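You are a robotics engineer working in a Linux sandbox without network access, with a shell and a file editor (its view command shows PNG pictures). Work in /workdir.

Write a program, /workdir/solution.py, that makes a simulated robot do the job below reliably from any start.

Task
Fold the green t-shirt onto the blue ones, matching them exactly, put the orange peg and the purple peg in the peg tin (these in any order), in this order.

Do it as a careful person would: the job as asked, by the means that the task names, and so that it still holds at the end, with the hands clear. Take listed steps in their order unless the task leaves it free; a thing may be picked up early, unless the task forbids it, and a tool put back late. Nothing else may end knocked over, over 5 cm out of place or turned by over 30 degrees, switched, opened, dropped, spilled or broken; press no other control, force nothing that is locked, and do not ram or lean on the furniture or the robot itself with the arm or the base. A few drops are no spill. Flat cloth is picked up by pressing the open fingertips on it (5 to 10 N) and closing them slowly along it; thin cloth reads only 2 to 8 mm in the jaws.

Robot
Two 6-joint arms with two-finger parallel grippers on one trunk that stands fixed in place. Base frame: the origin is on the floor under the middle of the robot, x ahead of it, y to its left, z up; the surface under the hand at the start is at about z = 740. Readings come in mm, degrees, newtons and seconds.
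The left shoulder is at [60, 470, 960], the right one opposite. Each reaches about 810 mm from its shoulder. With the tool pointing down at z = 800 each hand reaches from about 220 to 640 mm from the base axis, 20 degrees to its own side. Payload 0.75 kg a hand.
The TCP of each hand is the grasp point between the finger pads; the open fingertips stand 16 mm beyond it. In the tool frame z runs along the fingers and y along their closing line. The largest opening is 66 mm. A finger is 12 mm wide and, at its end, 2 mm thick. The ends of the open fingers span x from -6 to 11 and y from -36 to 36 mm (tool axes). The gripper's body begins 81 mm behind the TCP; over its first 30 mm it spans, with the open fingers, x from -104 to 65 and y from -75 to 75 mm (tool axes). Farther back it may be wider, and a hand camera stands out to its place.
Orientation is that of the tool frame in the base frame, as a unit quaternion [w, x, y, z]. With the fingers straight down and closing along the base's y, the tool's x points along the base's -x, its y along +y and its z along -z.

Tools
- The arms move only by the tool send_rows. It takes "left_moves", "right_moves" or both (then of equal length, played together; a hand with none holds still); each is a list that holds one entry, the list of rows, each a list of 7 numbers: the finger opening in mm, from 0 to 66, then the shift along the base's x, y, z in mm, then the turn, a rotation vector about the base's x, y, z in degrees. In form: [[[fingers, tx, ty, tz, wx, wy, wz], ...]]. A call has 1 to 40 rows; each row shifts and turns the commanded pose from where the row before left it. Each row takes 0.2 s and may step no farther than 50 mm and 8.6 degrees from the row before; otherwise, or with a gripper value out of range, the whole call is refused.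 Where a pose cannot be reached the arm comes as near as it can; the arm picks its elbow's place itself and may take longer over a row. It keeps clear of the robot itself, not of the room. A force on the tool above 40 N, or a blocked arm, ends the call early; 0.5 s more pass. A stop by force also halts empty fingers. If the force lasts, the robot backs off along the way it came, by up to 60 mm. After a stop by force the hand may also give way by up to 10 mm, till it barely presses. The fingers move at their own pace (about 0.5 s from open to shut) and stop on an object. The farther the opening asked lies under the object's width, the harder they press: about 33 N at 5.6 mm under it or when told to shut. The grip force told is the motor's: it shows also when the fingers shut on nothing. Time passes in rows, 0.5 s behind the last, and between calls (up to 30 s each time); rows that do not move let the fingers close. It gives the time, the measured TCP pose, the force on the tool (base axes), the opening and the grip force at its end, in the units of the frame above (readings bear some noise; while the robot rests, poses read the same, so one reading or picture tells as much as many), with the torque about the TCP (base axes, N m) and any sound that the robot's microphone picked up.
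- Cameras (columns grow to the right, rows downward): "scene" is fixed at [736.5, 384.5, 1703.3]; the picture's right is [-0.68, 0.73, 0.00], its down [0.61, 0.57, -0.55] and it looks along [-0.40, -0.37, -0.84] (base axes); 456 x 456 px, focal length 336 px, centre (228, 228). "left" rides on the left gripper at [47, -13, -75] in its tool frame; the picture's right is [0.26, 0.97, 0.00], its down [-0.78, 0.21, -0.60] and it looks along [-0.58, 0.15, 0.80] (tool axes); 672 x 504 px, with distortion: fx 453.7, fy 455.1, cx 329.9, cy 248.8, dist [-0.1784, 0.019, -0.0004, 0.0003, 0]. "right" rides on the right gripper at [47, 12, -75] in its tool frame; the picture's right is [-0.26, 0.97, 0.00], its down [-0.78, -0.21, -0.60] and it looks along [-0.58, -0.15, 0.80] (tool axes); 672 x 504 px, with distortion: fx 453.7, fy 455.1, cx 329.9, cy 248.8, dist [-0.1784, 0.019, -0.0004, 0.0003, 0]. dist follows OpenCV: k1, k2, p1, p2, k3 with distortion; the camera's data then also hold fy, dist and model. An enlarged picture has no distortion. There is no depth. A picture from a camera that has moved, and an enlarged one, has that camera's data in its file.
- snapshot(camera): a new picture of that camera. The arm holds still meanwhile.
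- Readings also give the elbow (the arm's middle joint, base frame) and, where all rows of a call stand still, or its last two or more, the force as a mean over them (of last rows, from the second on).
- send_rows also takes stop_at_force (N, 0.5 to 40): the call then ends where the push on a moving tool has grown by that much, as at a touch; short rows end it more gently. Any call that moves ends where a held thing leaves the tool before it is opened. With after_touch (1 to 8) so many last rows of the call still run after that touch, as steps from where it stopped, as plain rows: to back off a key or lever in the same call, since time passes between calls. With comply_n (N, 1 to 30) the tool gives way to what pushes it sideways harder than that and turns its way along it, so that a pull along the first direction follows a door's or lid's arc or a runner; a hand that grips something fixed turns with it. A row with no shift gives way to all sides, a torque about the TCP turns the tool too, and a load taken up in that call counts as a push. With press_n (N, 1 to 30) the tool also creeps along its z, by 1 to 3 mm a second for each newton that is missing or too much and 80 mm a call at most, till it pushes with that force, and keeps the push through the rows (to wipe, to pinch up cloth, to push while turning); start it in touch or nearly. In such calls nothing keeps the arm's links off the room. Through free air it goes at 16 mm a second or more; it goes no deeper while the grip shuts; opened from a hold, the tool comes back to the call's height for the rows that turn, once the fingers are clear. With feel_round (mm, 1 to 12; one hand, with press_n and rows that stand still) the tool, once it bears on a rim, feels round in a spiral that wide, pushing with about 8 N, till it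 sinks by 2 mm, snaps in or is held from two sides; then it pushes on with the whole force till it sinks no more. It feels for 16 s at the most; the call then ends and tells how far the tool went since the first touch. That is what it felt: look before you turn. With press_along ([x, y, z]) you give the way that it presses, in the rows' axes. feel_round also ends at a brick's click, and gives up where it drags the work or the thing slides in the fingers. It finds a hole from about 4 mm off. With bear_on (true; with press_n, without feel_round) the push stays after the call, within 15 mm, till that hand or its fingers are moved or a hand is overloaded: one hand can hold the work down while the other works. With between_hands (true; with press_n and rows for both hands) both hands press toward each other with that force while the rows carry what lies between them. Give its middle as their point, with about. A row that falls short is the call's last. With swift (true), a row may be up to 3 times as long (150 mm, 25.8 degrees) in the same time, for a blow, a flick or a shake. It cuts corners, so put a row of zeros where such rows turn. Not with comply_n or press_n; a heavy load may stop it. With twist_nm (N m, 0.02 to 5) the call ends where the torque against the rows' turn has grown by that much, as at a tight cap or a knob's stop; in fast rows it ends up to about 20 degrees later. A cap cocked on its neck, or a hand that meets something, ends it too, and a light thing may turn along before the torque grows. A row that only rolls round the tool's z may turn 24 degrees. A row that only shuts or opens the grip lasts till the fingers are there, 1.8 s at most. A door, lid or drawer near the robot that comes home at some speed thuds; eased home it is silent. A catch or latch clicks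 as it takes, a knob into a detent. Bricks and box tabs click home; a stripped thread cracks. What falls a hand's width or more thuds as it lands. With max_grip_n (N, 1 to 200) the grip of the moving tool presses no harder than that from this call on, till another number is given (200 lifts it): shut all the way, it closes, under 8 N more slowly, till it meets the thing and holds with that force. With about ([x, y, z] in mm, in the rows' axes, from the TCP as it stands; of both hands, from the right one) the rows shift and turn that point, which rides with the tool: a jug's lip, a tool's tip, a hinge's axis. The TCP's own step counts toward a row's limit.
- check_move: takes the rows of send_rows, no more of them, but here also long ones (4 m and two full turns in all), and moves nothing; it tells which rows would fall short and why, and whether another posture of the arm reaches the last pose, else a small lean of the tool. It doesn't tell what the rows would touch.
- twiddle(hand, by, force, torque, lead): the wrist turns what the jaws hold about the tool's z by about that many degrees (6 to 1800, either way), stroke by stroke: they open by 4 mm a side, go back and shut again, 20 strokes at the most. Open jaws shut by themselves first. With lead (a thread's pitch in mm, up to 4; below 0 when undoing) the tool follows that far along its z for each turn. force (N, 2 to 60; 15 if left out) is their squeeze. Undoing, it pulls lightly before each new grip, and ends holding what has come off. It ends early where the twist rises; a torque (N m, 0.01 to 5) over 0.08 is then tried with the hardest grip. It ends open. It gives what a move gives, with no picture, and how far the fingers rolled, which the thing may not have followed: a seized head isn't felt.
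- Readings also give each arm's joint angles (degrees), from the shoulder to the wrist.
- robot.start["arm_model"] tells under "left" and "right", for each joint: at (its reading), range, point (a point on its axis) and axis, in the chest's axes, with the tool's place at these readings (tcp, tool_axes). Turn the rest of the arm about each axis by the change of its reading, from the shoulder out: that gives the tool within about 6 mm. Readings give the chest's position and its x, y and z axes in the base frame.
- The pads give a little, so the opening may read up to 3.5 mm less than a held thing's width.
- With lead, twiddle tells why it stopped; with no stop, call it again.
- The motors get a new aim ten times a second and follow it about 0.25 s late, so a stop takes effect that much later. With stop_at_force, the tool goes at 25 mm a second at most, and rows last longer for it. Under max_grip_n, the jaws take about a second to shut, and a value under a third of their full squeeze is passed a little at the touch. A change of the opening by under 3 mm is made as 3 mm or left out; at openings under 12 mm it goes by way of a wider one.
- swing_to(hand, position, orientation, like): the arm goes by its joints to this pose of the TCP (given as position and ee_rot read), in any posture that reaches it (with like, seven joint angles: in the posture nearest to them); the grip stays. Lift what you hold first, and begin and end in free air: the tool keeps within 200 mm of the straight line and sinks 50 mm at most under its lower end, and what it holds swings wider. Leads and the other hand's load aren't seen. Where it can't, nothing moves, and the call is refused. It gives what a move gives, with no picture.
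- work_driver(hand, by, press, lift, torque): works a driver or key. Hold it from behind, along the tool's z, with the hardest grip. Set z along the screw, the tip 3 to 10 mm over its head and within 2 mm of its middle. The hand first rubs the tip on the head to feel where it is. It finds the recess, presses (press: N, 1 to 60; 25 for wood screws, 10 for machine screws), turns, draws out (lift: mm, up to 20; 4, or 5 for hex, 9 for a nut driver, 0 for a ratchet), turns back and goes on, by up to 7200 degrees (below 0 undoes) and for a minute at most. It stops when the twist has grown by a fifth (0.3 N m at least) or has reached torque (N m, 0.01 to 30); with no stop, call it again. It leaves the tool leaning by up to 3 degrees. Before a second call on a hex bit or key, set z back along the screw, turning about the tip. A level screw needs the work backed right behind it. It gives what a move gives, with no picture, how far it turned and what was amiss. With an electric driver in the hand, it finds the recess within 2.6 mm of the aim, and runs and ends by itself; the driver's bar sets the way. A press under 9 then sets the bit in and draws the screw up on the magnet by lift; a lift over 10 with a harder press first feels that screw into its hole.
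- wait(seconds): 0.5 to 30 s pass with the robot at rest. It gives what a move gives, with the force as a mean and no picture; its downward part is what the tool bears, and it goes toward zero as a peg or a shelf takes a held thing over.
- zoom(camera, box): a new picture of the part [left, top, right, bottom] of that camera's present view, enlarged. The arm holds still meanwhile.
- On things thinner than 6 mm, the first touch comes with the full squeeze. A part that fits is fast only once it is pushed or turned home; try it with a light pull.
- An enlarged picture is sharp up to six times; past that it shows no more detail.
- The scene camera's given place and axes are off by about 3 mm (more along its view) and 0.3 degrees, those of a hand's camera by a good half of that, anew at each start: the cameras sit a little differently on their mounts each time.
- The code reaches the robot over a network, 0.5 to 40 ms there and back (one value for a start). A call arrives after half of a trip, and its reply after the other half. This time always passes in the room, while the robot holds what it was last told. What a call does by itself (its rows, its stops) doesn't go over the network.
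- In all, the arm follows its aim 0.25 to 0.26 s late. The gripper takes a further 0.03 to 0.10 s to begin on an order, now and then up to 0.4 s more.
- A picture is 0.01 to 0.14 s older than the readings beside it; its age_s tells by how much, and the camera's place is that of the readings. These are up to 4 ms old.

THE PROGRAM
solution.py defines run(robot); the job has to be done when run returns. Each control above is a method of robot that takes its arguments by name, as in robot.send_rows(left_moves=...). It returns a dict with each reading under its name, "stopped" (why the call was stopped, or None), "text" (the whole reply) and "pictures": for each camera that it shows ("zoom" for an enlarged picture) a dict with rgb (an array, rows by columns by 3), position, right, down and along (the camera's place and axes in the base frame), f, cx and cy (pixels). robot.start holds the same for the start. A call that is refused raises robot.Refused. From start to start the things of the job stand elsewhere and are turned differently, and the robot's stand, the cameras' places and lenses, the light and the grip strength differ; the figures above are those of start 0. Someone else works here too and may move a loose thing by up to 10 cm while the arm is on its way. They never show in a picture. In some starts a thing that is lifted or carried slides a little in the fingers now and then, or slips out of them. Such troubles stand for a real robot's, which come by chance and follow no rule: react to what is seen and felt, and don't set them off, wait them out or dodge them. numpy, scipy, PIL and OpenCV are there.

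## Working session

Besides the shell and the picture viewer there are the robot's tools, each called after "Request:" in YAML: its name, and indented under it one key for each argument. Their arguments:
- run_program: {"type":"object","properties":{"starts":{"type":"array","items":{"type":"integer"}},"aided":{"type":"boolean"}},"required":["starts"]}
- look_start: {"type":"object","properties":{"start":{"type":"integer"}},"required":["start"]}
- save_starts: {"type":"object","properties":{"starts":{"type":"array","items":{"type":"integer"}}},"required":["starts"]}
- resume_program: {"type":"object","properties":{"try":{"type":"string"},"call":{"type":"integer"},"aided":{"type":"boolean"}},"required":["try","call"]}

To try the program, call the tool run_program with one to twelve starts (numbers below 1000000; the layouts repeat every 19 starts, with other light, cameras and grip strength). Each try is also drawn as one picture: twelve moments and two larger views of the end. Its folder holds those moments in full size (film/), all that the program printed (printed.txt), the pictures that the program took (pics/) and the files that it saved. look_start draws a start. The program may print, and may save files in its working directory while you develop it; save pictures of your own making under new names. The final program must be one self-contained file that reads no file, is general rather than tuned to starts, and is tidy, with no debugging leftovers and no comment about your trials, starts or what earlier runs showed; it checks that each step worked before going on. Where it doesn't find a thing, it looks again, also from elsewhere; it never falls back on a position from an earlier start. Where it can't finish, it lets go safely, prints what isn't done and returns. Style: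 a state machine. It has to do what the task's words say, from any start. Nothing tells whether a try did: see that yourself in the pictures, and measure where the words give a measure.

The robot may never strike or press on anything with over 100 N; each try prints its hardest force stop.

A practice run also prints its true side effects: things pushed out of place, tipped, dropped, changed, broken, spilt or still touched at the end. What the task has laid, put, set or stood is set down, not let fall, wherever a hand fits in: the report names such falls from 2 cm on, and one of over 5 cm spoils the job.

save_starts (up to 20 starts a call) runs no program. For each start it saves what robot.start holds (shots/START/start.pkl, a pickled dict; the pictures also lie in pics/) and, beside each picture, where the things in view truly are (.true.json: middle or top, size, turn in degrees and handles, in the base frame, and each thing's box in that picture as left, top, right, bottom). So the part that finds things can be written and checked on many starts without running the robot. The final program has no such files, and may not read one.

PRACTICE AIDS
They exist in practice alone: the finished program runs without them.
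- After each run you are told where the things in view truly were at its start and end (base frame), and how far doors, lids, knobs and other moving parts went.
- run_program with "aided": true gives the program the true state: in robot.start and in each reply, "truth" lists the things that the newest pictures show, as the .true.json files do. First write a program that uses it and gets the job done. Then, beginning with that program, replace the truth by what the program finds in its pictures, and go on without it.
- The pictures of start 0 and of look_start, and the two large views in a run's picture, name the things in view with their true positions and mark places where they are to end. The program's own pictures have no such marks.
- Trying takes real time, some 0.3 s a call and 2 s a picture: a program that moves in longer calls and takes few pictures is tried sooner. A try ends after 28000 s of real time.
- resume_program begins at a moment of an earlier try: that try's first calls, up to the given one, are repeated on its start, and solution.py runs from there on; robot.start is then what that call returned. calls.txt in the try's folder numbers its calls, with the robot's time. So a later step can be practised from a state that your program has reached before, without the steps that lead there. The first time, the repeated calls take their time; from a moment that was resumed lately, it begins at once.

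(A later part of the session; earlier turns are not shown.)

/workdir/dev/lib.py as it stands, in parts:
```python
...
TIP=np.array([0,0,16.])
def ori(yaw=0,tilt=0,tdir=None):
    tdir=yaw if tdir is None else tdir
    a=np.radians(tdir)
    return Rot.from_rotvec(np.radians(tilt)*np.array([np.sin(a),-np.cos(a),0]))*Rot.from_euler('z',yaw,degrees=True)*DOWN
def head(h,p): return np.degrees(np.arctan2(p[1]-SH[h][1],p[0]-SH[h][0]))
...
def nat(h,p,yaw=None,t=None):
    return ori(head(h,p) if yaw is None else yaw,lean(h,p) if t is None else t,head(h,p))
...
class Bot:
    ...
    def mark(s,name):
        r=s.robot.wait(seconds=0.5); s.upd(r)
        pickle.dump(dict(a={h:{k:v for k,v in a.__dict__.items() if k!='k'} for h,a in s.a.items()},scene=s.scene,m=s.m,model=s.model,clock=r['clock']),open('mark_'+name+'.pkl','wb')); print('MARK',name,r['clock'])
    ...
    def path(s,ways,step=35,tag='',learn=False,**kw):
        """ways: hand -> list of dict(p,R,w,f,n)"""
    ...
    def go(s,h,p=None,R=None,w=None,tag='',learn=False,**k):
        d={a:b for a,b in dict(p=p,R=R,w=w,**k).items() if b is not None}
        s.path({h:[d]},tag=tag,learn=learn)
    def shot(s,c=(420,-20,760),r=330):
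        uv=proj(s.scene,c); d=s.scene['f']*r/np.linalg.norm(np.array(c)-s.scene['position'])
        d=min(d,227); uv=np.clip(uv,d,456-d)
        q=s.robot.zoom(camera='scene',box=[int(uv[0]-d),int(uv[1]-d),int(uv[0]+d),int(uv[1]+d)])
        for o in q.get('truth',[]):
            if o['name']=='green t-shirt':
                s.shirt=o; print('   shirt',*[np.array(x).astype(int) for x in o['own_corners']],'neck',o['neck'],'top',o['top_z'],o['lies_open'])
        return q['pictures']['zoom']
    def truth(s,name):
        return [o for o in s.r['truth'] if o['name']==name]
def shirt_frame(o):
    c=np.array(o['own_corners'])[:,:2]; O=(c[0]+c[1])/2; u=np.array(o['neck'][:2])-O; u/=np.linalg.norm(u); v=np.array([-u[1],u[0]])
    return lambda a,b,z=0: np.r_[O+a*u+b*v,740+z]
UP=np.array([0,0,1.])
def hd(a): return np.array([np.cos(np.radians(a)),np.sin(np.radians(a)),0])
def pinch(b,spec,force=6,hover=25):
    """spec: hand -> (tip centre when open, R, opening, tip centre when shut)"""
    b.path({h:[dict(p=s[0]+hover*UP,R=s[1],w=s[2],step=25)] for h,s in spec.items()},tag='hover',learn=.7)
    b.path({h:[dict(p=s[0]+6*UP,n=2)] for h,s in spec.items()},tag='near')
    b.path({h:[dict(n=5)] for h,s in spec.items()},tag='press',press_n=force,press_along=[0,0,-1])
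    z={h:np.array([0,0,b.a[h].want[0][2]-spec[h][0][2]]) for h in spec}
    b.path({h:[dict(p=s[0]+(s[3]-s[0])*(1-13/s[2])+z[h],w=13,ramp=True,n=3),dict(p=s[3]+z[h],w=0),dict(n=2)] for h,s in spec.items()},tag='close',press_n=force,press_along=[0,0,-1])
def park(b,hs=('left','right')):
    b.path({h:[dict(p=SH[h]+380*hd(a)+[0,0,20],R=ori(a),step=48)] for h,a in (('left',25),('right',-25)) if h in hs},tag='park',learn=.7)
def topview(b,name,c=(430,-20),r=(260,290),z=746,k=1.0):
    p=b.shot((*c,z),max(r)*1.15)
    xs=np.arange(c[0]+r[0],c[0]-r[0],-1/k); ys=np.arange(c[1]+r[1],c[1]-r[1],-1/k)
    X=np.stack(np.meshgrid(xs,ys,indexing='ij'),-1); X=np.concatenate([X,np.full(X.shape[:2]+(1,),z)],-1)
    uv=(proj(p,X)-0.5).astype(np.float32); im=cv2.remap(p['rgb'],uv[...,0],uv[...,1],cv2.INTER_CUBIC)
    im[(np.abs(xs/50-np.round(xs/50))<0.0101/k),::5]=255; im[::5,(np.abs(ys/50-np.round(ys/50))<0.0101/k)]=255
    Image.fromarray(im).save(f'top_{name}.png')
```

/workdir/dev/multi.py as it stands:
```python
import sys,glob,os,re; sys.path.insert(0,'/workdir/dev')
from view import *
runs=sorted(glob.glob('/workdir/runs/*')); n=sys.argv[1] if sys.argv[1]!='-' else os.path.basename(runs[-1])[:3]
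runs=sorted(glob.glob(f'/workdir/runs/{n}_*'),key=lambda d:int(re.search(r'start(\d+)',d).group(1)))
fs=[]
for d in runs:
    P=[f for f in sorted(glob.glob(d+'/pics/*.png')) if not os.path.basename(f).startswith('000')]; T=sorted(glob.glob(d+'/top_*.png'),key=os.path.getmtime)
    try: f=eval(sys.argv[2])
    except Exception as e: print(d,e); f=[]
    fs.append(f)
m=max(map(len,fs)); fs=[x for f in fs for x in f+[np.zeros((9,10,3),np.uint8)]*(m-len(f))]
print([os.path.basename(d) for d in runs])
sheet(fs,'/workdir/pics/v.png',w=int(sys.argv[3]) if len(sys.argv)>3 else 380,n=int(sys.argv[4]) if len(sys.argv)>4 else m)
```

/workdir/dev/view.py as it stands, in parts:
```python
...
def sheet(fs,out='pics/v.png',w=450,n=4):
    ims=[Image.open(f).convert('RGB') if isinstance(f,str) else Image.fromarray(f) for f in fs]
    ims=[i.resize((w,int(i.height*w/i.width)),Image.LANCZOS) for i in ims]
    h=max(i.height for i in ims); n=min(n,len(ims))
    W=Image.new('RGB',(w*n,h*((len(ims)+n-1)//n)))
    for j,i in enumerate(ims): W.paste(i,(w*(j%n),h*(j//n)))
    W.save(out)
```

Request:
run_program:
  starts: [7,26,45,64]
  aided: true

```text
start 7: the program ran to its end; ended at 22 s after 15 calls; force stops 0; side effects: none; picture: runs/010_start7/film.png
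truly, at the start (base frame, mm): green t-shirt middle [435.0, -7.0, 742.0], its own corners (two of the hem, then the upper outer ends) [[203.0, -172.0, 742.0], [205.0, 161.0, 742.0], [551.0, 244.0, 743.0], [549.0, -260.0, 743.0]], the middle of its top edge [638.0, -8.0, 742.0], 100% lying open; orange peg middle [250.0, 306.0, 748.0], turned -179.0 degrees; wash tin top [619.0, -385.0, 744.0], turned -119.0 degrees; purple peg middle [396.0, 241.0, 748.0], turned -29.0 degrees; folded blue t-shirt middle [299.0, -388.0, 771.0], turned -86.0 degrees; folded blue t-shirt middle [300.0, -382.0, 750.0], turned -89.0 degrees
truly, at the end (base frame, mm): green t-shirt middle [438.0, -36.0, 745.0], its own corners (two of the hem, then the upper outer ends) [[206.0, -169.0, 742.0], [216.0, 66.0, 746.0], [549.0, -44.0, 769.0], [551.0, -253.0, 742.0]], the middle of its top edge [637.0, -3.0, 742.0], 77% lying open; orange peg middle [250.0, 306.0, 748.0], turned -179.0 degrees; wash tin top [619.0, -385.0, 744.0], turned -119.0 degrees; purple peg middle [396.0, 241.0, 748.0], turned -29.0 degrees; folded blue t-shirt middle [299.0, -388.0, 771.0], turned -86.0 degrees; folded blue t-shirt middle [300.0, -382.0, 750.0], turned -89.0 degrees; peg tin middle [619.0, -385.0, 762.0], turned -119.0 degrees; potted basil middle [797.0, -710.0, 822.0], turned -90.0 degrees

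start 26: the program ran to its end; ended at 23 s after 15 calls; force stops 0; side effects: none; picture: runs/010_start26/film.png
truly, at the start (base frame, mm): green t-shirt middle [435.0, -7.0, 742.0], its own corners (two of the hem, then the upper outer ends) [[203.0, -172.0, 742.0], [205.0, 161.0, 742.0], [551.0, 244.0, 743.0], [549.0, -260.0, 743.0]], the middle of its top edge [638.0, -8.0, 742.0], 100% lying open; orange peg middle [250.0, 306.0, 748.0], turned -179.0 degrees; wash tin top [619.0, -385.0, 744.0], turned -119.0 degrees; purple peg middle [396.0, 241.0, 748.0], turned -29.0 degrees; folded blue t-shirt middle [299.0, -388.0, 771.0], turned -86.0 degrees; folded blue t-shirt middle [300.0, -382.0, 750.0], turned -89.0 degrees
truly, at the end (base frame, mm): green t-shirt middle [432.0, -33.0, 744.0], its own corners (two of the hem, then the upper outer ends) [[200.0, -166.0, 742.0], [222.0, 60.0, 775.0], [543.0, -61.0, 757.0], [547.0, -252.0, 742.0]], the middle of its top edge [633.0, -1.0, 742.0], 78% lying open; folded blue t-shirt middle [299.0, -388.0, 771.0], turned -86.0 degrees; folded blue t-shirt middle [300.0, -382.0, 750.0], turned -89.0 degrees; peg tin middle [619.0, -385.0, 762.0], turned -119.0 degrees; potted basil middle [797.0, -710.0, 822.0], turned -90.0 degrees

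start 45: the program ran to its end; ended at 21 s after 15 calls; force stops 0; side effects: none; picture: runs/010_start45/film.png
truly, at the start (base frame, mm): green t-shirt middle [435.0, -7.0, 742.0], its own corners (two of the hem, then the upper outer ends) [[203.0, -172.0, 742.0], [205.0, 161.0, 742.0], [551.0, 244.0, 743.0], [549.0, -260.0, 743.0]], the middle of its top edge [638.0, -8.0, 742.0], 100% lying open; orange peg middle [250.0, 306.0, 748.0], turned -179.0 degrees; wash tin top [619.0, -385.0, 744.0], turned -119.0 degrees; purple peg middle [396.0, 241.0, 748.0], turned -29.0 degrees; folded blue t-shirt middle [299.0, -388.0, 771.0], turned -86.0 degrees; folded blue t-shirt middle [300.0, -382.0, 750.0], turned -89.0 degrees
truly, at the end (base frame, mm): green t-shirt middle [431.0, -40.0, 745.0], its own corners (two of the hem, then the upper outer ends) [[197.0, -161.0, 742.0], [221.0, 54.0, 761.0], [525.0, -40.0, 758.0], [543.0, -252.0, 742.0]], the middle of its top edge [630.0, -1.0, 742.0], 73% lying open; orange peg middle [250.0, 306.0, 748.0], turned -179.0 degrees; wash tin top [619.0, -385.0, 744.0], turned -119.0 degrees; purple peg middle [396.0, 241.0, 748.0], turned -29.0 degrees; folded blue t-shirt middle [299.0, -388.0, 771.0], turned -86.0 degrees; folded blue t-shirt middle [300.0, -382.0, 750.0], turned -89.0 degrees; peg tin middle [619.0, -385.0, 762.0], turned -119.0 degrees

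start 64: the program ran to its end; ended at 23 s after 15 calls; force stops 0; side effects: none; picture: runs/010_start64/film.png
truly, at the start (base frame, mm): green t-shirt middle [435.0, -7.0, 742.0], its own corners (two of the hem, then the upper outer ends) [[203.0, -172.0, 742.0], [204.0, 161.0, 742.0], [551.0, 245.0, 743.0], [549.0, -260.0, 743.0]], the middle of its top edge [638.0, -8.0, 742.0], 100% lying open; orange peg middle [250.0, 306.0, 748.0], turned -179.0 degrees; wash tin top [619.0, -385.0, 744.0], turned -119.0 degrees; purple peg middle [396.0, 241.0, 748.0], turned -29.0 degrees; folded blue t-shirt middle [300.0, -388.0, 771.0], turned -86.0 degrees; folded blue t-shirt middle [300.0, -382.0, 750.0], turned -89.0 degrees; peg tin middle [619.0, -385.0, 762.0], turned -119.0 degrees
truly, at the end (base frame, mm): green t-shirt middle [433.0, -38.0, 745.0], its own corners (two of the hem, then the upper outer ends) [[196.0, -151.0, 742.0], [217.0, 38.0, 768.0], [533.0, -27.0, 759.0], [541.0, -252.0, 742.0]], the middle of its top edge [632.0, -2.0, 742.0], 73% lying open; orange peg middle [250.0, 306.0, 748.0], turned -179.0 degrees; wash tin top [619.0, -385.0, 744.0], turned -119.0 degrees; purple peg middle [396.0, 241.0, 748.0], turned -29.0 degrees; folded blue t-shirt middle [300.0, -388.0, 771.0], turned -86.0 degrees; folded blue t-shirt middle [300.0, -382.0, 750.0], turned -89.0 degrees; peg tin middle [619.0, -385.0, 762.0], turned -119.0 degrees; potted basil middle [797.0, -710.0, 822.0], turned -90.0 degrees
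```

```bash
cd /workdir; python3 dev/multi.py - 'P[:3]+T'; cat runs/010_start26/log.txt; grep -h 'close\|over\[' runs/010_start{7,45,64}/log.txt | grep -v hover
```

```text
['010_start7', '010_start26', '010_start45', '010_start64']
2.0 [2s] l tip=[346.3 204.9 896.2] e=[-3.7  4.9 -3.8] er=1.3 F=[-0.8  0.6  1. ] w=66.0 
2.0 [2s] r tip=[ 346.  -206.4  893.5] e=[-4.  -6.4 -6.5] er=1.8 F=[0.1 1.2 2.3] w=66.0 
5.1 [2s] l tip=[541.3 238.8 840.5] e=[-0.2 -3.8  0.5] er=0.8 F=[-6.1  3.   0.6] w=66.0 
5.1 [2s] r tip=[223.2 145.5 837.8] e=[-3.6  1.1 -2.2] er=2.0 F=[-3.9 -8.7  0.3] w=66.0 
6.3 hover[2s] l tip=[534.7 244.4 760.1] e=[-6.7  1.8 -4.9] er=0.7 F=[0.4 0.5 1.3] w=40.0 
6.3 hover[2s] r tip=[220.9 143.7 762.1] e=[-6.  -0.6 -2.9] er=1.1 F=[0.2 1.9 0.7] w=29.9 
7.2 near[3s] l tip=[536.9 244.6 742.1] e=[-4.5  2.  -3.9] er=0.5 F=[-3.6  1.7  3.4] w=40.0 
7.2 near[3s] r tip=[226.6 146.8 758.6] e=[-0.3  2.4 12.6] er=1.1 F=[-0.6 -0.5  0.7] w=29.9 
8.8 press[10s] l tip=[538.9 243.6 741.6] e=[-2.6  1.1 -4.4] er=0.3 F=[-3.6  3.   8.1] w=39.8 
8.8 press[10s] r tip=[227.2 148.5 749.5] e=[0.3 4.2 3.5] er=1.8 F=[ 0.1 -1.7  1.6] w=29.9 
10.6 close[13s] l tip=[544.9 223.5 741.7] e=[ 3.6 -1.1  0.1] er=0.9 F=[-4.7  4.3  8. ] w=3.2 
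10.6 close[13s] r tip=[228.3 151.7 747.5] e=[ 1.5  7.3 -2. ] er=2.7 F=[-0.2  0.8 10.4] w=0.0 
12.9 up[15s] l tip=[535.   86.1 830.7] e=[ -5.5  -1.  -16.7] er=1.0 F=[ 7.2 -6.1 -0.4] w=3.2 
12.9 up[15s] r tip=[229.2  88.9 761. ] e=[  2.6   0.1 -24.8] er=0.4 F=[ 3.6  8.3 -3.7] w=0.0 
   shirt [ 201 -160  742] [215 134 742] [550  85 838] [ 546 -255  742] neck [638.0, -4.0, 742.0] top 838.0 0.93
15.1 over[14s] l tip=[542.3 -48.7 757.8] e=[ 2.5 -3.8  1.2] er=1.1 F=[-6.   6.2  1.9] w=3.2 
15.1 over[14s] r tip=[228.2  43.1 746.9] e=[ 2.   4.5 -4.4] er=1.0 F=[ 0.  -0.2  6.6] w=0.0 
   shirt [ 201 -160  742] [222  59 773] [556 -52 769] [ 546 -255  742] neck [638.0, -4.0, 742.0] top 778.0 0.78
17.9 let go[20s] l tip=[519.4 -26.1 818.4] e=[ 0.1 -3.2 -8.2] er=0.5 F=[ 4.  -4.  -2.2] w=25.3 
17.9 let go[20s] r tip=[216.3  10.5 813.2] e=[-0.7  0.4 -8.1] er=0.4 F=[ 2.4  4.3 -1.2] w=25.1 
21.5 park[7s] l tip=[408.  632.1 989.1] e=[3.6 1.5 9.1] er=1.3 F=[-4.1 -2.2 -2.1] w=25.3 
21.5 park[7s] r tip=[ 404.9 -630.7  977.7] e=[ 0.5 -0.1 -2.3] er=1.9 F=[-3.8  2.4 -1.1] w=25.1 
   shirt [ 200 -166  742] [222  60 775] [543 -61 757] [ 547 -252  742] neck [633.0, -1.0, 742.0] top 777.0 0.78
MARK sides 22.7
9.7 close[13s] l tip=[547.9 222.1 741.8] e=[ 6.5 -2.5  0.3] er=1.1 F=[-5.6  4.3  8.5] w=3.1 
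9.7 close[13s] r tip=[250.5 146.8 757.3] e=[-2.4 -3.4  0.3] er=0.6 F=[-1.3 -7.6  7.8] w=0.0 
14.4 over[14s] l tip=[542.3 -48.3 759.1] e=[ 2.5 -3.3  2.4] er=1.1 F=[-6.3  6.5  1.3] w=2.0 
14.4 over[14s] r tip=[251.6  29.8 750.4] e=[-0.6 -2.6 -1.3] er=0.6 F=[ 1.9  5.8 -0.7] w=0.0 
9.7 close[14s] l tip=[547.5 217.5 741.7] e=[ 4.2 -1.   0.3] er=1.1 F=[ 5.6 -1.   6.7] w=3.8 
9.7 close[14s] r tip=[250.3 149.9 757. ] e=[-2.6 -0.3  0. ] er=0.8 F=[ 0.  -3.2 10.3] w=0.0 
14.5 over[16s] l tip=[546.2 -44.2 761.5] e=[ 4.4 -5.3  5.2] er=1.4 F=[-2.8  4.1  1.7] w=2.0 
14.5 over[16s] r tip=[249.8  27.8 747. ] e=[-2.5 -4.6 -4.7] er=1.0 F=[ 2.4  6.1 -0.4] w=0.0 
10.4 close[14s] l tip=[547.4 216.8 741.6] e=[ 4.6 -1.7  0.2] er=1.2 F=[ 4.5 -1.4  6.3] w=3.4 
10.4 close[14s] r tip=[226.8 149.4 747.4] e=[ 0.5  5.  -0.4] er=1.6 F=[2.6 5.5 9.1] w=2.4 
15.0 over[15s] l tip=[543.8 -43.9 757.2] e=[ 2.5 -4.9  0.9] er=1.5 F=[-6.3  6.6  2.5] w=2.0 
15.0 over[15s] r tip=[229.3  40.6 748.9] e=[ 3.6  2.  -2.4] er=0.7 F=[0.7 1.6 6. ] w=2.0 
```

View /workdir/pics/v.png

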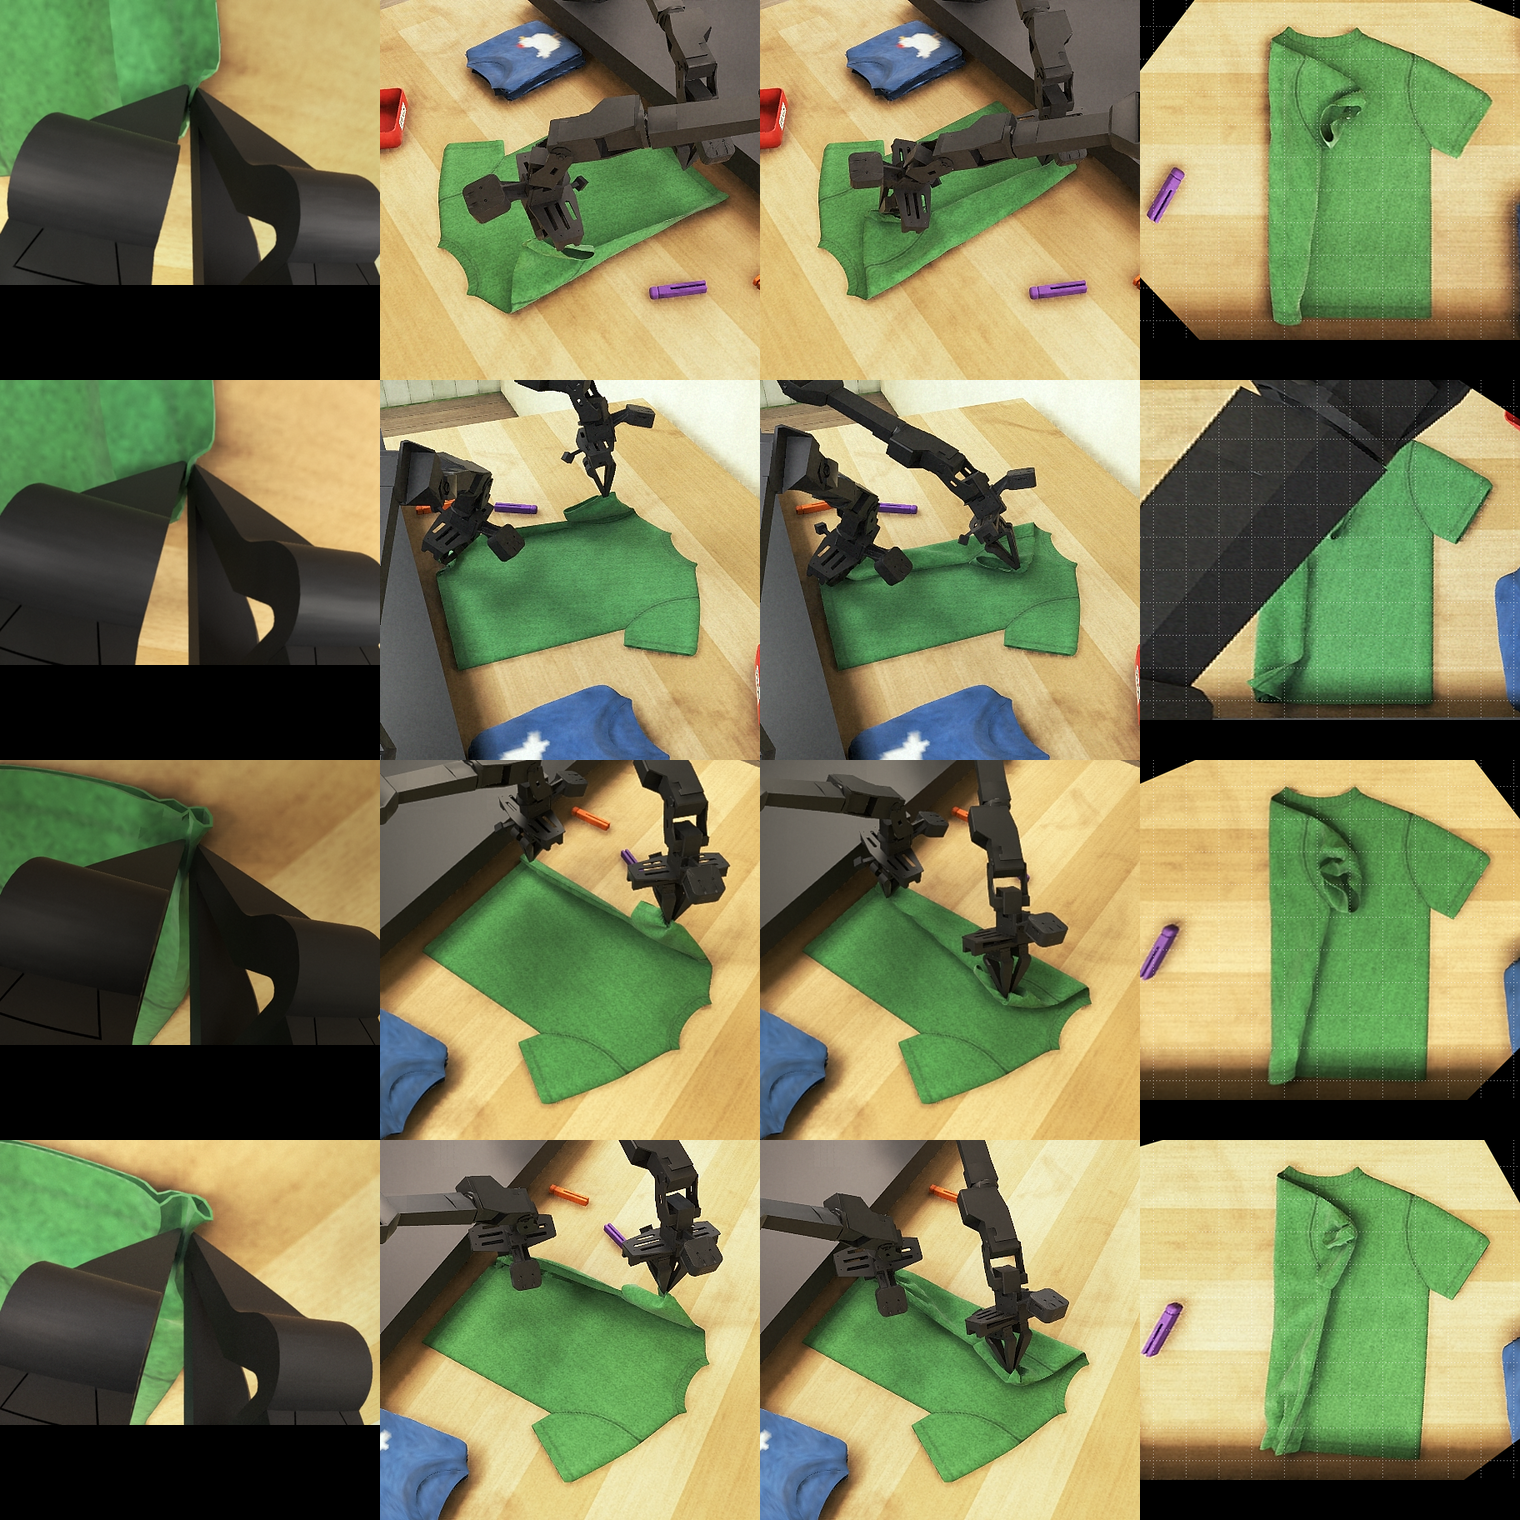

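```bash
cd /workdir; for s in 7 45 64; do grep  'near.* r \|press.* r \| up.* r \|shirt' runs/010_start$s/log.txt; echo; done; python3 -c "
import sys; sys.path.insert(0,'dev')
from view import *
g=lambda s,i:np.array(Image.open(sorted(glob.glob(f'runs/010_start{s}/pics/*zoom.png'))[i]).convert('RGB'))
sheet([g(45,0)[80:300,100:320],g(45,1)[80:300,80:300],g(7,0)[100:320,236:456],g(7,2)],w=450)"
```

```text
6.4 near[2s] r tip=[250.4 145.3 757.1] e=[-2.5 -4.9 11.1] er=0.5 F=[-1.8 -6.2  5.4] w=29.9 
8.0 press[8s] r tip=[250.4 146.  757. ] e=[-2.5 -4.3 11. ] er=0.6 F=[-2.4 -9.5  8.5] w=29.9 
12.2 up[17s] r tip=[255.6  88.4 792.8] e=[ 3.1 -0.3  2.5] er=0.4 F=[ 0.4  1.1 -2.1] w=0.0 
   shirt [ 206 -169  742] [208 162 754] [552  85 834] [ 549 -256  742] neck [638.0, -4.0, 742.0] top 835.0 0.93
   shirt [ 206 -169  742] [217  66 746] [554 -50 769] [ 549 -256  742] neck [638.0, -4.0, 742.0] top 778.0 0.78
   shirt [ 206 -169  742] [216  66 746] [549 -44 769] [ 551 -253  742] neck [637.0, -3.0, 742.0] top 773.0 0.77

6.4 near[2s] r tip=[249.5 148.7 757.3] e=[-3.4 -1.5 11.3] er=0.7 F=[-0.7 -0.3  4. ] w=30.0 
8.0 press[10s] r tip=[249.8 149.2 757. ] e=[-3.1 -1.  11. ] er=0.7 F=[-1.2 -7.   8.3] w=30.0 
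12.2 up[17s] r tip=[255.5  90.5 794.9] e=[3.  1.8 4.6] er=0.9 F=[ 1.7  4.  -2.1] w=0.0 
   shirt [ 205 -165  742] [210 112 758] [533  91 823] [ 547 -259  742] neck [640.0, -8.0, 742.0] top 839.0 0.89
   shirt [ 205 -165  742] [229  42 759] [539 -41 758] [ 547 -259  742] neck [640.0, -8.0, 742.0] top 788.0 0.73
   shirt [ 197 -161  742] [221  54 761] [525 -40 758] [ 543 -252  742] neck [630.0, -1.0, 742.0] top 773.0 0.73

7.0 near[7s] r tip=[225.3 143.7 751.2] e=[-1.  -0.7  5.2] er=0.4 F=[-3.2 -8.5  2.4] w=29.9 
8.6 press[11s] r tip=[226.7 147.2 747.8] e=[0.3 2.8 1.8] er=0.7 F=[-2.4 -6.9  6.2] w=30.3 
12.8 up[19s] r tip=[228.2  86.4 764.9] e=[  2.1  -2.5 -21. ] er=1.2 F=[ 3.6  7.  -2.2] w=2.0 
   shirt [ 196 -155  742] [217 101 754] [530  91 823] [ 541 -253  742] neck [633.0, -2.0, 742.0] top 841.0 0.83
   shirt [ 196 -155  742] [223  51 758] [536 -41 752] [ 541 -253  742] neck [633.0, -3.0, 742.0] top 773.0 0.73
   shirt [ 196 -151  742] [217  38 768] [533 -27 759] [ 541 -252  742] neck [632.0, -2.0, 742.0] top 773.0 0.73
```

View /workdir/pics/v.png

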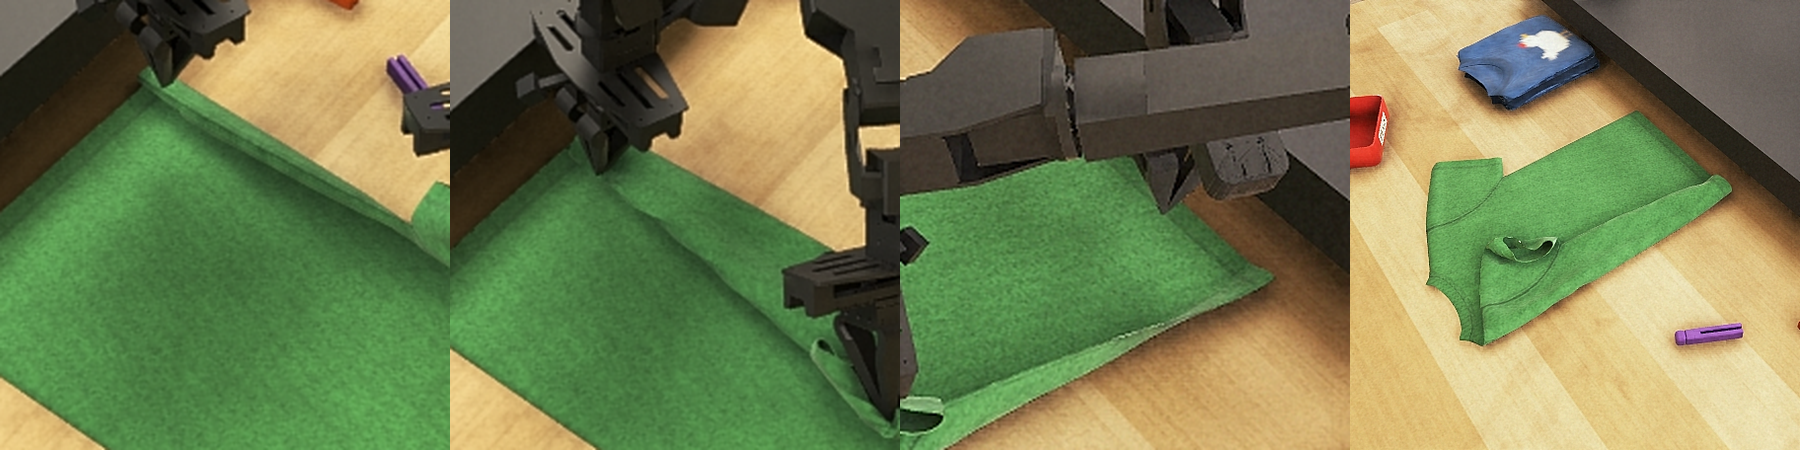

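```bash
cd /workdir
cat >> dev/lib.py <<'EOF'
def getS(b):
    return shirt_frame(b.truth('green t-shirt')[0])
def side1(b,S,sg,h,u,v,axis,w0=40,lift=0.75,fold=94.5,push=30,name=None,shots=True,allow=5):
    """axis: heading of the closing line (outward) for sg=+1"""
    out=hd(sg*axis); B1=S(u,sg*v); B=B1+(w0/2-2)*out; yaw=sg*(axis-90)
    RB=nat(h,B,yaw=yaw)
    b.go(h,B+80*UP,RB,learn=.7)
    pinch(b,{h:(B,RB,w0,B1)})
    W=[]
    for ph in np.radians([30,60,90,120,150,175]):
        r=v-fold-allow
        p=S(u,sg*(fold+r*np.cos(ph)),8+lift*r*np.sin(ph))
        W.append(dict(p=p,R=nat(h,p,yaw=yaw*(1-ph/np.pi)),step=25))
    b.path({h:W},tag='over')
    if shots: b.shot()
    p=b.a[h].want[0]+push*hd(-sg*90)
    b.path({h:[dict(w=30,n=2),dict(p=p,R=nat(h,p,yaw=0),step=15),dict(p=p+70*UP-30*hd(head(h,p)))]},tag='let go')
    park(b,[h])
EOF
cat > dev/e.py <<'EOF'
def run(robot):
    b=Bot(robot)
    S=getS(b); park(b)
    u,v,axis,lift=[(255,185,90,.75),(283,205,121,.75),(215,147,90,.9),(265,192,121,.9),(336,232,90,.75),(258,180,160,.75)][VAR]
    for sg,h in ((1,'left'),(-1,'right')):
        side1(b,S,sg,h,u,v,axis,lift=lift)
        topview(b,h)
    b.mark('sides')
EOF
cat dev/lib.py dev/e.py > solution.py
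```

```text
(no output)
```

Request:
run_program:
  starts: [7,26,45,64,83,102]
  aided: true

```text
start 7: the program ran to its end; ended at 40 s after 22 calls; force stops 0; side effects: none; picture: runs/011_start7/film.png
truly, at the start (base frame, mm): green t-shirt middle [435.0, -7.0, 742.0], its own corners (two of the hem, then the upper outer ends) [[203.0, -172.0, 742.0], [205.0, 161.0, 742.0], [551.0, 244.0, 743.0], [549.0, -260.0, 743.0]], the middle of its top edge [638.0, -8.0, 742.0], 100% lying open; orange peg middle [250.0, 306.0, 748.0], turned -179.0 degrees; wash tin top [619.0, -385.0, 744.0], turned -119.0 degrees; purple peg middle [396.0, 241.0, 748.0], turned -29.0 degrees; folded blue t-shirt middle [299.0, -388.0, 771.0], turned -86.0 degrees; folded blue t-shirt middle [300.0, -382.0, 750.0], turned -89.0 degrees
truly, at the end (base frame, mm): green t-shirt middle [435.0, -1.0, 748.0], its own corners (two of the hem, then the upper outer ends) [[213.0, -94.0, 746.0], [211.0, 98.0, 752.0], [474.0, 105.0, 747.0], [489.0, -95.0, 769.0]], the middle of its top edge [638.0, -10.0, 742.0], 59% lying open; orange peg middle [250.0, 306.0, 748.0], turned -179.0 degrees; wash tin top [619.0, -385.0, 744.0], turned -119.0 degrees; purple peg middle [396.0, 241.0, 748.0], turned -29.0 degrees; folded blue t-shirt middle [299.0, -388.0, 771.0], turned -86.0 degrees; folded blue t-shirt middle [300.0, -382.0, 750.0], turned -89.0 degrees; peg tin middle [619.0, -385.0, 762.0], turned -119.0 degrees; potted basil middle [797.0, -710.0, 822.0], turned -90.0 degrees

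start 26: the program ran to its end; ended at 41 s after 22 calls; force stops 0; side effects: none; picture: runs/011_start26/film.png
truly, at the start (base frame, mm): green t-shirt middle [435.0, -7.0, 742.0], its own corners (two of the hem, then the upper outer ends) [[203.0, -172.0, 742.0], [205.0, 161.0, 742.0], [551.0, 244.0, 743.0], [549.0, -260.0, 743.0]], the middle of its top edge [638.0, -8.0, 742.0], 100% lying open; orange peg middle [250.0, 306.0, 748.0], turned -179.0 degrees; wash tin top [619.0, -385.0, 744.0], turned -119.0 degrees; purple peg middle [396.0, 241.0, 748.0], turned -29.0 degrees; folded blue t-shirt middle [299.0, -388.0, 771.0], turned -86.0 degrees; folded blue t-shirt middle [300.0, -382.0, 750.0], turned -89.0 degrees
truly, at the end (base frame, mm): green t-shirt middle [438.0, -1.0, 749.0], its own corners (two of the hem, then the upper outer ends) [[220.0, -100.0, 747.0], [215.0, 84.0, 747.0], [496.0, 54.0, 769.0], [516.0, -47.0, 765.0]], the middle of its top edge [639.0, -6.0, 742.0], 54% lying open; orange peg middle [250.0, 306.0, 748.0], turned -179.0 degrees; purple peg middle [396.0, 241.0, 748.0], turned -29.0 degrees; folded blue t-shirt middle [299.0, -388.0, 771.0], turned -86.0 degrees; folded blue t-shirt middle [300.0, -382.0, 750.0], turned -89.0 degrees; peg tin middle [619.0, -385.0, 762.0], turned -119.0 degrees; potted basil middle [797.0, -710.0, 822.0], turned -90.0 degrees

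start 45: the program ran to its end; ended at 37 s after 22 calls; force stops 0; side effects: none; picture: runs/011_start45/film.png
truly, at the start (base frame, mm): green t-shirt middle [435.0, -7.0, 742.0], its own corners (two of the hem, then the upper outer ends) [[203.0, -172.0, 742.0], [205.0, 161.0, 742.0], [551.0, 244.0, 743.0], [549.0, -260.0, 743.0]], the middle of its top edge [638.0, -8.0, 742.0], 100% lying open; orange peg middle [250.0, 306.0, 748.0], turned -179.0 degrees; wash tin top [619.0, -385.0, 744.0], turned -119.0 degrees; purple peg middle [396.0, 241.0, 748.0], turned -29.0 degrees; folded blue t-shirt middle [299.0, -388.0, 771.0], turned -86.0 degrees; folded blue t-shirt middle [300.0, -382.0, 750.0], turned -89.0 degrees
truly, at the end (base frame, mm): green t-shirt middle [438.0, -9.0, 742.0], its own corners (two of the hem, then the upper outer ends) [[211.0, -175.0, 742.0], [213.0, 158.0, 742.0], [551.0, 242.0, 742.0], [546.0, -262.0, 742.0]], the middle of its top edge [638.0, -11.0, 742.0], 100% lying open; orange peg middle [250.0, 306.0, 748.0], turned -179.0 degrees; wash tin top [619.0, -385.0, 744.0], turned -119.0 degrees; purple peg middle [396.0, 241.0, 748.0], turned -29.0 degrees; folded blue t-shirt middle [299.0, -388.0, 771.0], turned -86.0 degrees; folded blue t-shirt middle [300.0, -382.0, 750.0], turned -89.0 degrees; peg tin middle [619.0, -385.0, 762.0], turned -119.0 degrees; potted basil middle [797.0, -710.0, 822.0], turned -90.0 degrees

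start 64: the program ran to its end; ended at 41 s after 22 calls; force stops 0; side effects: none; picture: runs/011_start64/film.png
truly, at the start (base frame, mm): green t-shirt middle [435.0, -7.0, 742.0], its own corners (two of the hem, then the upper outer ends) [[203.0, -172.0, 742.0], [204.0, 161.0, 742.0], [551.0, 245.0, 743.0], [549.0, -260.0, 743.0]], the middle of its top edge [638.0, -8.0, 742.0], 100% lying open; orange peg middle [250.0, 306.0, 748.0], turned -179.0 degrees; wash tin top [619.0, -385.0, 744.0], turned -119.0 degrees; purple peg middle [396.0, 241.0, 748.0], turned -29.0 degrees; folded blue t-shirt middle [300.0, -388.0, 771.0], turned -86.0 degrees; folded blue t-shirt middle [300.0, -382.0, 750.0], turned -89.0 degrees; peg tin middle [619.0, -385.0, 762.0], turned -119.0 degrees
truly, at the end (base frame, mm): green t-shirt middle [434.0, -3.0, 749.0], its own corners (two of the hem, then the upper outer ends) [[209.0, -111.0, 751.0], [209.0, 86.0, 746.0], [481.0, 77.0, 766.0], [484.0, -75.0, 774.0]], the middle of its top edge [638.0, -5.0, 742.0], 59% lying open; orange peg middle [250.0, 306.0, 748.0], turned -179.0 degrees; wash tin top [619.0, -385.0, 744.0], turned -119.0 degrees; purple peg middle [395.0, 241.0, 748.0], turned -29.0 degrees; folded blue t-shirt middle [300.0, -388.0, 771.0], turned -86.0 degrees; folded blue t-shirt middle [300.0, -382.0, 750.0], turned -89.0 degrees; peg tin middle [619.0, -385.0, 762.0], turned -119.0 degrees; potted basil middle [797.0, -710.0, 822.0], turned -90.0 degrees

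start 83: the program ran to its end; ended at 43 s after 22 calls; force stops 0; side effects: none; picture: runs/011_start83/film.png
truly, at the start (base frame, mm): green t-shirt middle [435.0, -7.0, 742.0], its own corners (two of the hem, then the upper outer ends) [[203.0, -172.0, 742.0], [205.0, 161.0, 742.0], [551.0, 244.0, 743.0], [549.0, -260.0, 743.0]], the middle of its top edge [638.0, -8.0, 742.0], 100% lying open; orange peg middle [250.0, 306.0, 748.0], turned -179.0 degrees; wash tin top [619.0, -385.0, 744.0], turned -119.0 degrees; purple peg middle [396.0, 241.0, 748.0], turned -29.0 degrees; folded blue t-shirt middle [299.0, -388.0, 771.0], turned -86.0 degrees; folded blue t-shirt middle [300.0, -382.0, 750.0], turned -89.0 degrees
truly, at the end (base frame, mm): green t-shirt middle [447.0, 0.0, 747.0], its own corners (two of the hem, then the upper outer ends) [[222.0, -95.0, 747.0], [225.0, 79.0, 746.0], [559.0, -21.0, 756.0], [543.0, 49.0, 764.0]], the middle of its top edge [644.0, 6.0, 742.0], 55% lying open; orange peg middle [250.0, 306.0, 748.0], turned -179.0 degrees; wash tin top [619.0, -385.0, 744.0], turned -119.0 degrees; purple peg middle [396.0, 241.0, 748.0], turned -29.0 degrees; folded blue t-shirt middle [299.0, -388.0, 771.0], turned -86.0 degrees; folded blue t-shirt middle [300.0, -382.0, 750.0], turned -89.0 degrees; peg tin middle [619.0, -385.0, 762.0], turned -119.0 degrees; potted basil middle [797.0, -710.0, 822.0], turned -90.0 degrees

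start 102: the program ran to its end; ended at 40 s after 22 calls; force stops 0; side effects: none; picture: runs/011_start102/film.png
truly, at the start (base frame, mm): green t-shirt middle [435.0, -7.0, 742.0], its own corners (two of the hem, then the upper outer ends) [[203.0, -172.0, 742.0], [205.0, 161.0, 742.0], [551.0, 244.0, 743.0], [549.0, -260.0, 743.0]], the middle of its top edge [638.0, -8.0, 742.0], 100% lying open; orange peg middle [250.0, 306.0, 748.0], turned -179.0 degrees; purple peg middle [396.0, 241.0, 748.0], turned -29.0 degrees; folded blue t-shirt middle [299.0, -388.0, 771.0], turned -86.0 degrees; folded blue t-shirt middle [300.0, -382.0, 750.0], turned -89.0 degrees; peg tin middle [619.0, -385.0, 762.0], turned -119.0 degrees
truly, at the end (base frame, mm): green t-shirt middle [437.0, 13.0, 745.0], its own corners (two of the hem, then the upper outer ends) [[211.0, -113.0, 752.0], [216.0, 160.0, 742.0], [545.0, 239.0, 741.0], [467.0, -109.0, 759.0]], the middle of its top edge [639.0, -10.0, 742.0], 82% lying open; orange peg middle [250.0, 306.0, 748.0], turned -179.0 degrees; wash tin top [619.0, -385.0, 744.0], turned -119.0 degrees; purple peg middle [396.0, 241.0, 748.0], turned -29.0 degrees; folded blue t-shirt middle [299.0, -388.0, 771.0], turned -86.0 degrees; folded blue t-shirt middle [300.0, -382.0, 750.0], turned -89.0 degrees; peg tin middle [619.0, -385.0, 762.0], turned -119.0 degrees; potted basil middle [797.0, -710.0, 822.0], turned -90.0 degrees
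```

```bash
cd /workdir; python3 dev/multi.py - '[P[0],T[0],T[1]]' 300 6; grep -h 'close' runs/011_start{7,26,45,64,83,102}/log.txt
```

```text
['011_start7', '011_start26', '011_start45', '011_start64', '011_start83', '011_start102']
11.7 close[16s] l tip=[462.5 177.2 739.6] e=[ 2.5 -0.8  0.1] er=0.6 F=[-8.4  7.8 11.5] w=1.7 
29.4 close[13s] r tip=[ 463.1 -190.6  741.4] e=[5.2 1.3 0.7] er=0.7 F=[-5.  -3.5  9.2] w=1.5 
11.6 close[19s] l tip=[492.7 196.7 741.6] e=[ 4.5 -1.2  0.1] er=1.0 F=[-5.5  3.8  9. ] w=2.1 
30.3 close[13s] r tip=[ 490.6 -210.2  742.3] e=[4.8 1.9 0.1] er=0.8 F=[-5.  -4.5  8.7] w=1.6 
11.6 close[20s] l tip=[424.5 136.3 741.2] e=[ 4.7 -4.   0. ] er=0.6 F=[-4.4  4.2  9.1] w=0.0 
28.1 close[12s] r tip=[ 422.9 -151.3  742.3] e=[ 4.8  2.4 -0.4] er=0.6 F=[-5.2 -4.4  8.9] w=0.0 
11.5 close[20s] l tip=[474.4 181.6 741.5] e=[ 4.8 -3.3  0.3] er=1.1 F=[-6.3  4.3  8.8] w=2.4 
30.0 close[13s] r tip=[ 473.3 -197.1  742. ] e=[ 5.9  2.  -0.1] er=0.9 F=[-5.5 -5.4  8.6] w=1.7 
11.6 close[18s] l tip=[547.5 224.2 741.9] e=[ 6.2 -0.4  0.2] er=0.9 F=[-5.5  3.8  8.3] w=3.1 
30.6 close[14s] r tip=[ 542.4 -239.1  742.6] e=[ 3.7  0.4 -0.1] er=0.7 F=[-5.  -3.6  8.7] w=1.7 
11.2 close[16s] l tip=[467.4 170.3 740.9] e=[ 4.4 -2.7  0. ] er=1.3 F=[-4.3  2.7  8.8] w=0.0 
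29.6 close[13s] r tip=[ 465.7 -184.2  741.4] e=[4.7 2.8 0.1] er=1.0 F=[-5.8 -3.   7.7] w=1.2 
```

View /workdir/pics/v.png

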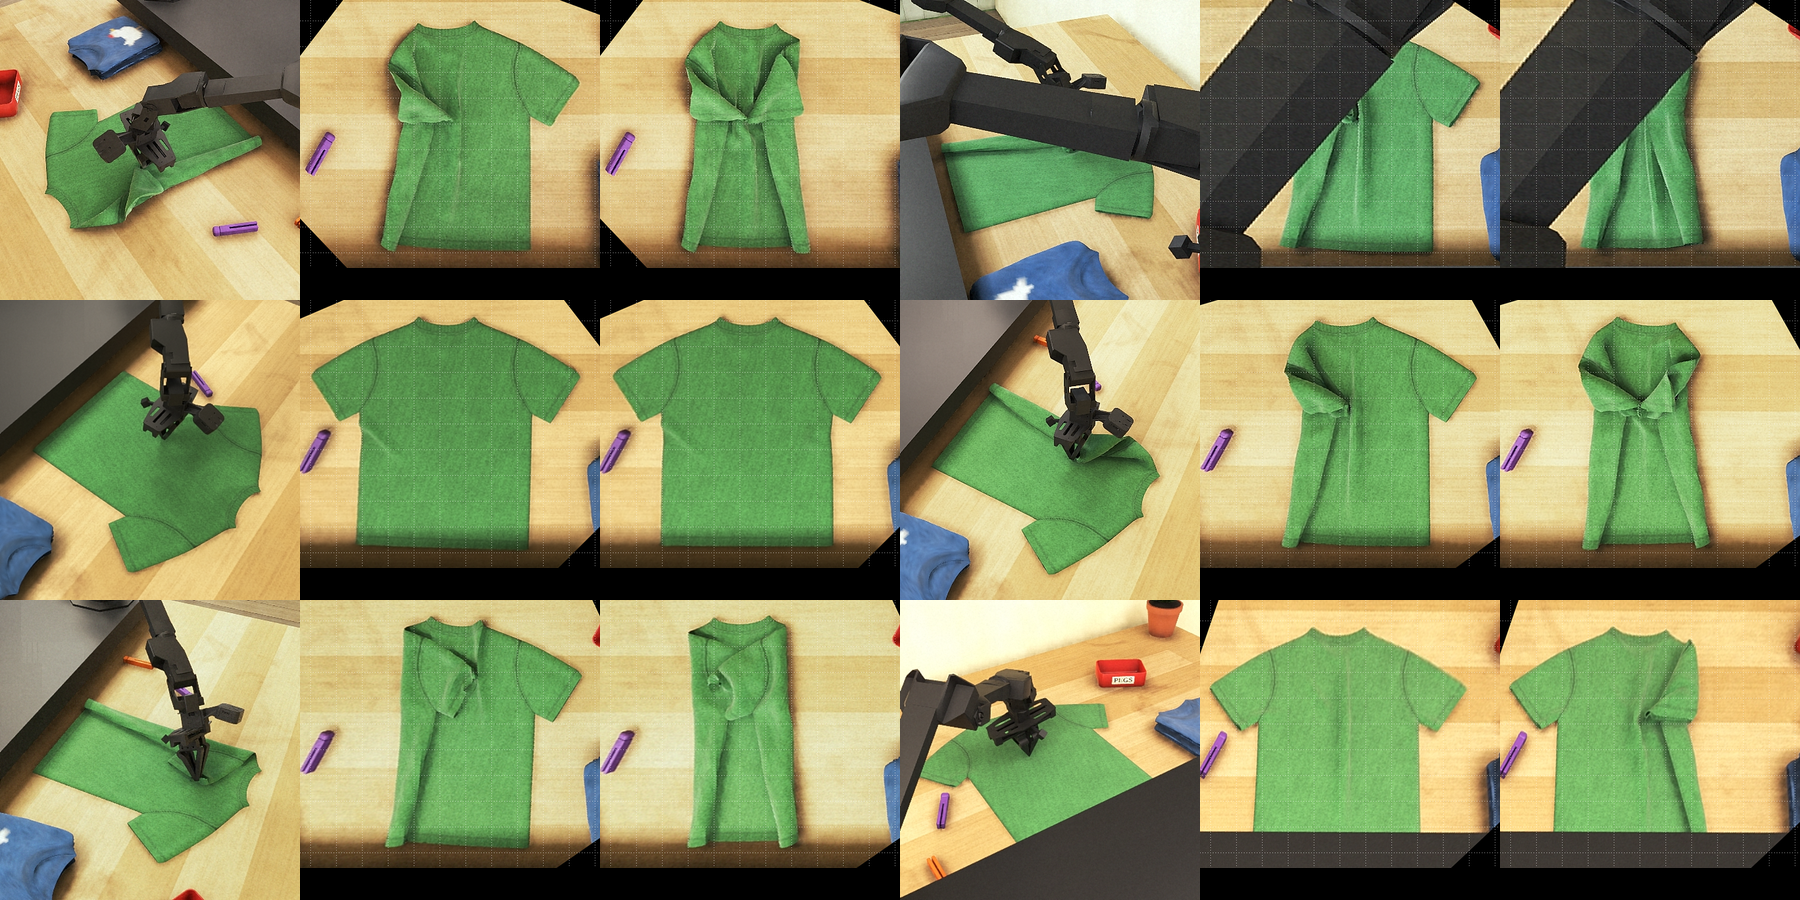

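```bash
cd /workdir
tail -2 runs/011_start83/calls.txt; cat > dev/e.py <<'EOF'
def run(robot):
    b=Bot(robot)
    b.shot()
    S=shirt_frame(b.shirt)
    H={'left':1,'right':-1}
    R0=ori(0,15,180)
    A={h:S(16,s*88) for h,s in H.items()}
    b.path({h:[dict(p=S(120,s*130,150),R=ori(0))] for h,s in H.items()},learn=.7)
    b.path({h:[dict(p=A[h]+70*UP,R=R0)] for h,s in H.items()},learn=.7)
    pinch(b,{h:(A[h],R0,50,A[h]) for h in H},hover=35)
    b.shot()
    W={h:[] for h in H}
    for ph in np.radians([20,45,70,95,120,145,162,175]):
        for h,s in H.items():
            p=S(222-200*np.cos(ph),s*88,15+150*np.sin(ph))
            t=ph/np.pi
            W[h].append(dict(p=p,R=nat(h,p,yaw=-s*25*t) if ph>.5 else ori(0,8,180),step=30))
    b.path({h:W[h][:4] for h in W},tag='up',learn=.7); b.shot()
    b.path({h:W[h][4:] for h in W},tag='over'); b.shot()
    b.path({h:[dict(w=25,n=2),dict(p=b.a[h].want[0]+60*UP-20*hd(head(h,b.a[h].tip)))] for h in W},tag='let go')
    park(b); topview(b,'half'); b.mark('half')
EOF
cat dev/lib.py dev/e.py > solution.py
```

```text
21 41.5 s zoom
22 42.7 s wait
```

Request:
resume_program:
  try: "011_start83"
  call: 22
  aided: true

```text
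start 83: the program ran to its end; ended at 67 s after 16 calls; force stops 0; side effects: none; picture: runs/012_start83/film.png
truly, at the start (base frame, mm): green t-shirt middle [435.0, -7.0, 742.0], its own corners (two of the hem, then the upper outer ends) [[203.0, -172.0, 742.0], [205.0, 161.0, 742.0], [551.0, 244.0, 743.0], [549.0, -260.0, 743.0]], the middle of its top edge [638.0, -8.0, 742.0], 100% lying open; orange peg middle [250.0, 306.0, 748.0], turned -179.0 degrees; wash tin top [619.0, -385.0, 744.0], turned -119.0 degrees; purple peg middle [396.0, 241.0, 748.0], turned -29.0 degrees; folded blue t-shirt middle [299.0, -388.0, 771.0], turned -86.0 degrees; folded blue t-shirt middle [300.0, -382.0, 750.0], turned -89.0 degrees
truly, at the end (base frame, mm): green t-shirt middle [584.0, 5.0, 754.0], its own corners (two of the hem, then the upper outer ends) [[641.0, -53.0, 775.0], [751.0, 65.0, 753.0], [559.0, -24.0, 755.0], [556.0, 53.0, 755.0]], the middle of its top edge [642.0, 3.0, 742.0], 26% lying open; orange peg middle [250.0, 306.0, 748.0], turned -179.0 degrees; wash tin top [619.0, -385.0, 744.0], turned -119.0 degrees; purple peg middle [396.0, 241.0, 748.0], turned -29.0 degrees; folded blue t-shirt middle [299.0, -388.0, 771.0], turned -86.0 degrees; folded blue t-shirt middle [300.0, -382.0, 750.0], turned -89.0 degrees; peg tin middle [619.0, -385.0, 762.0], turned -119.0 degrees; potted basil middle [797.0, -710.0, 822.0], turned -90.0 degrees
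```

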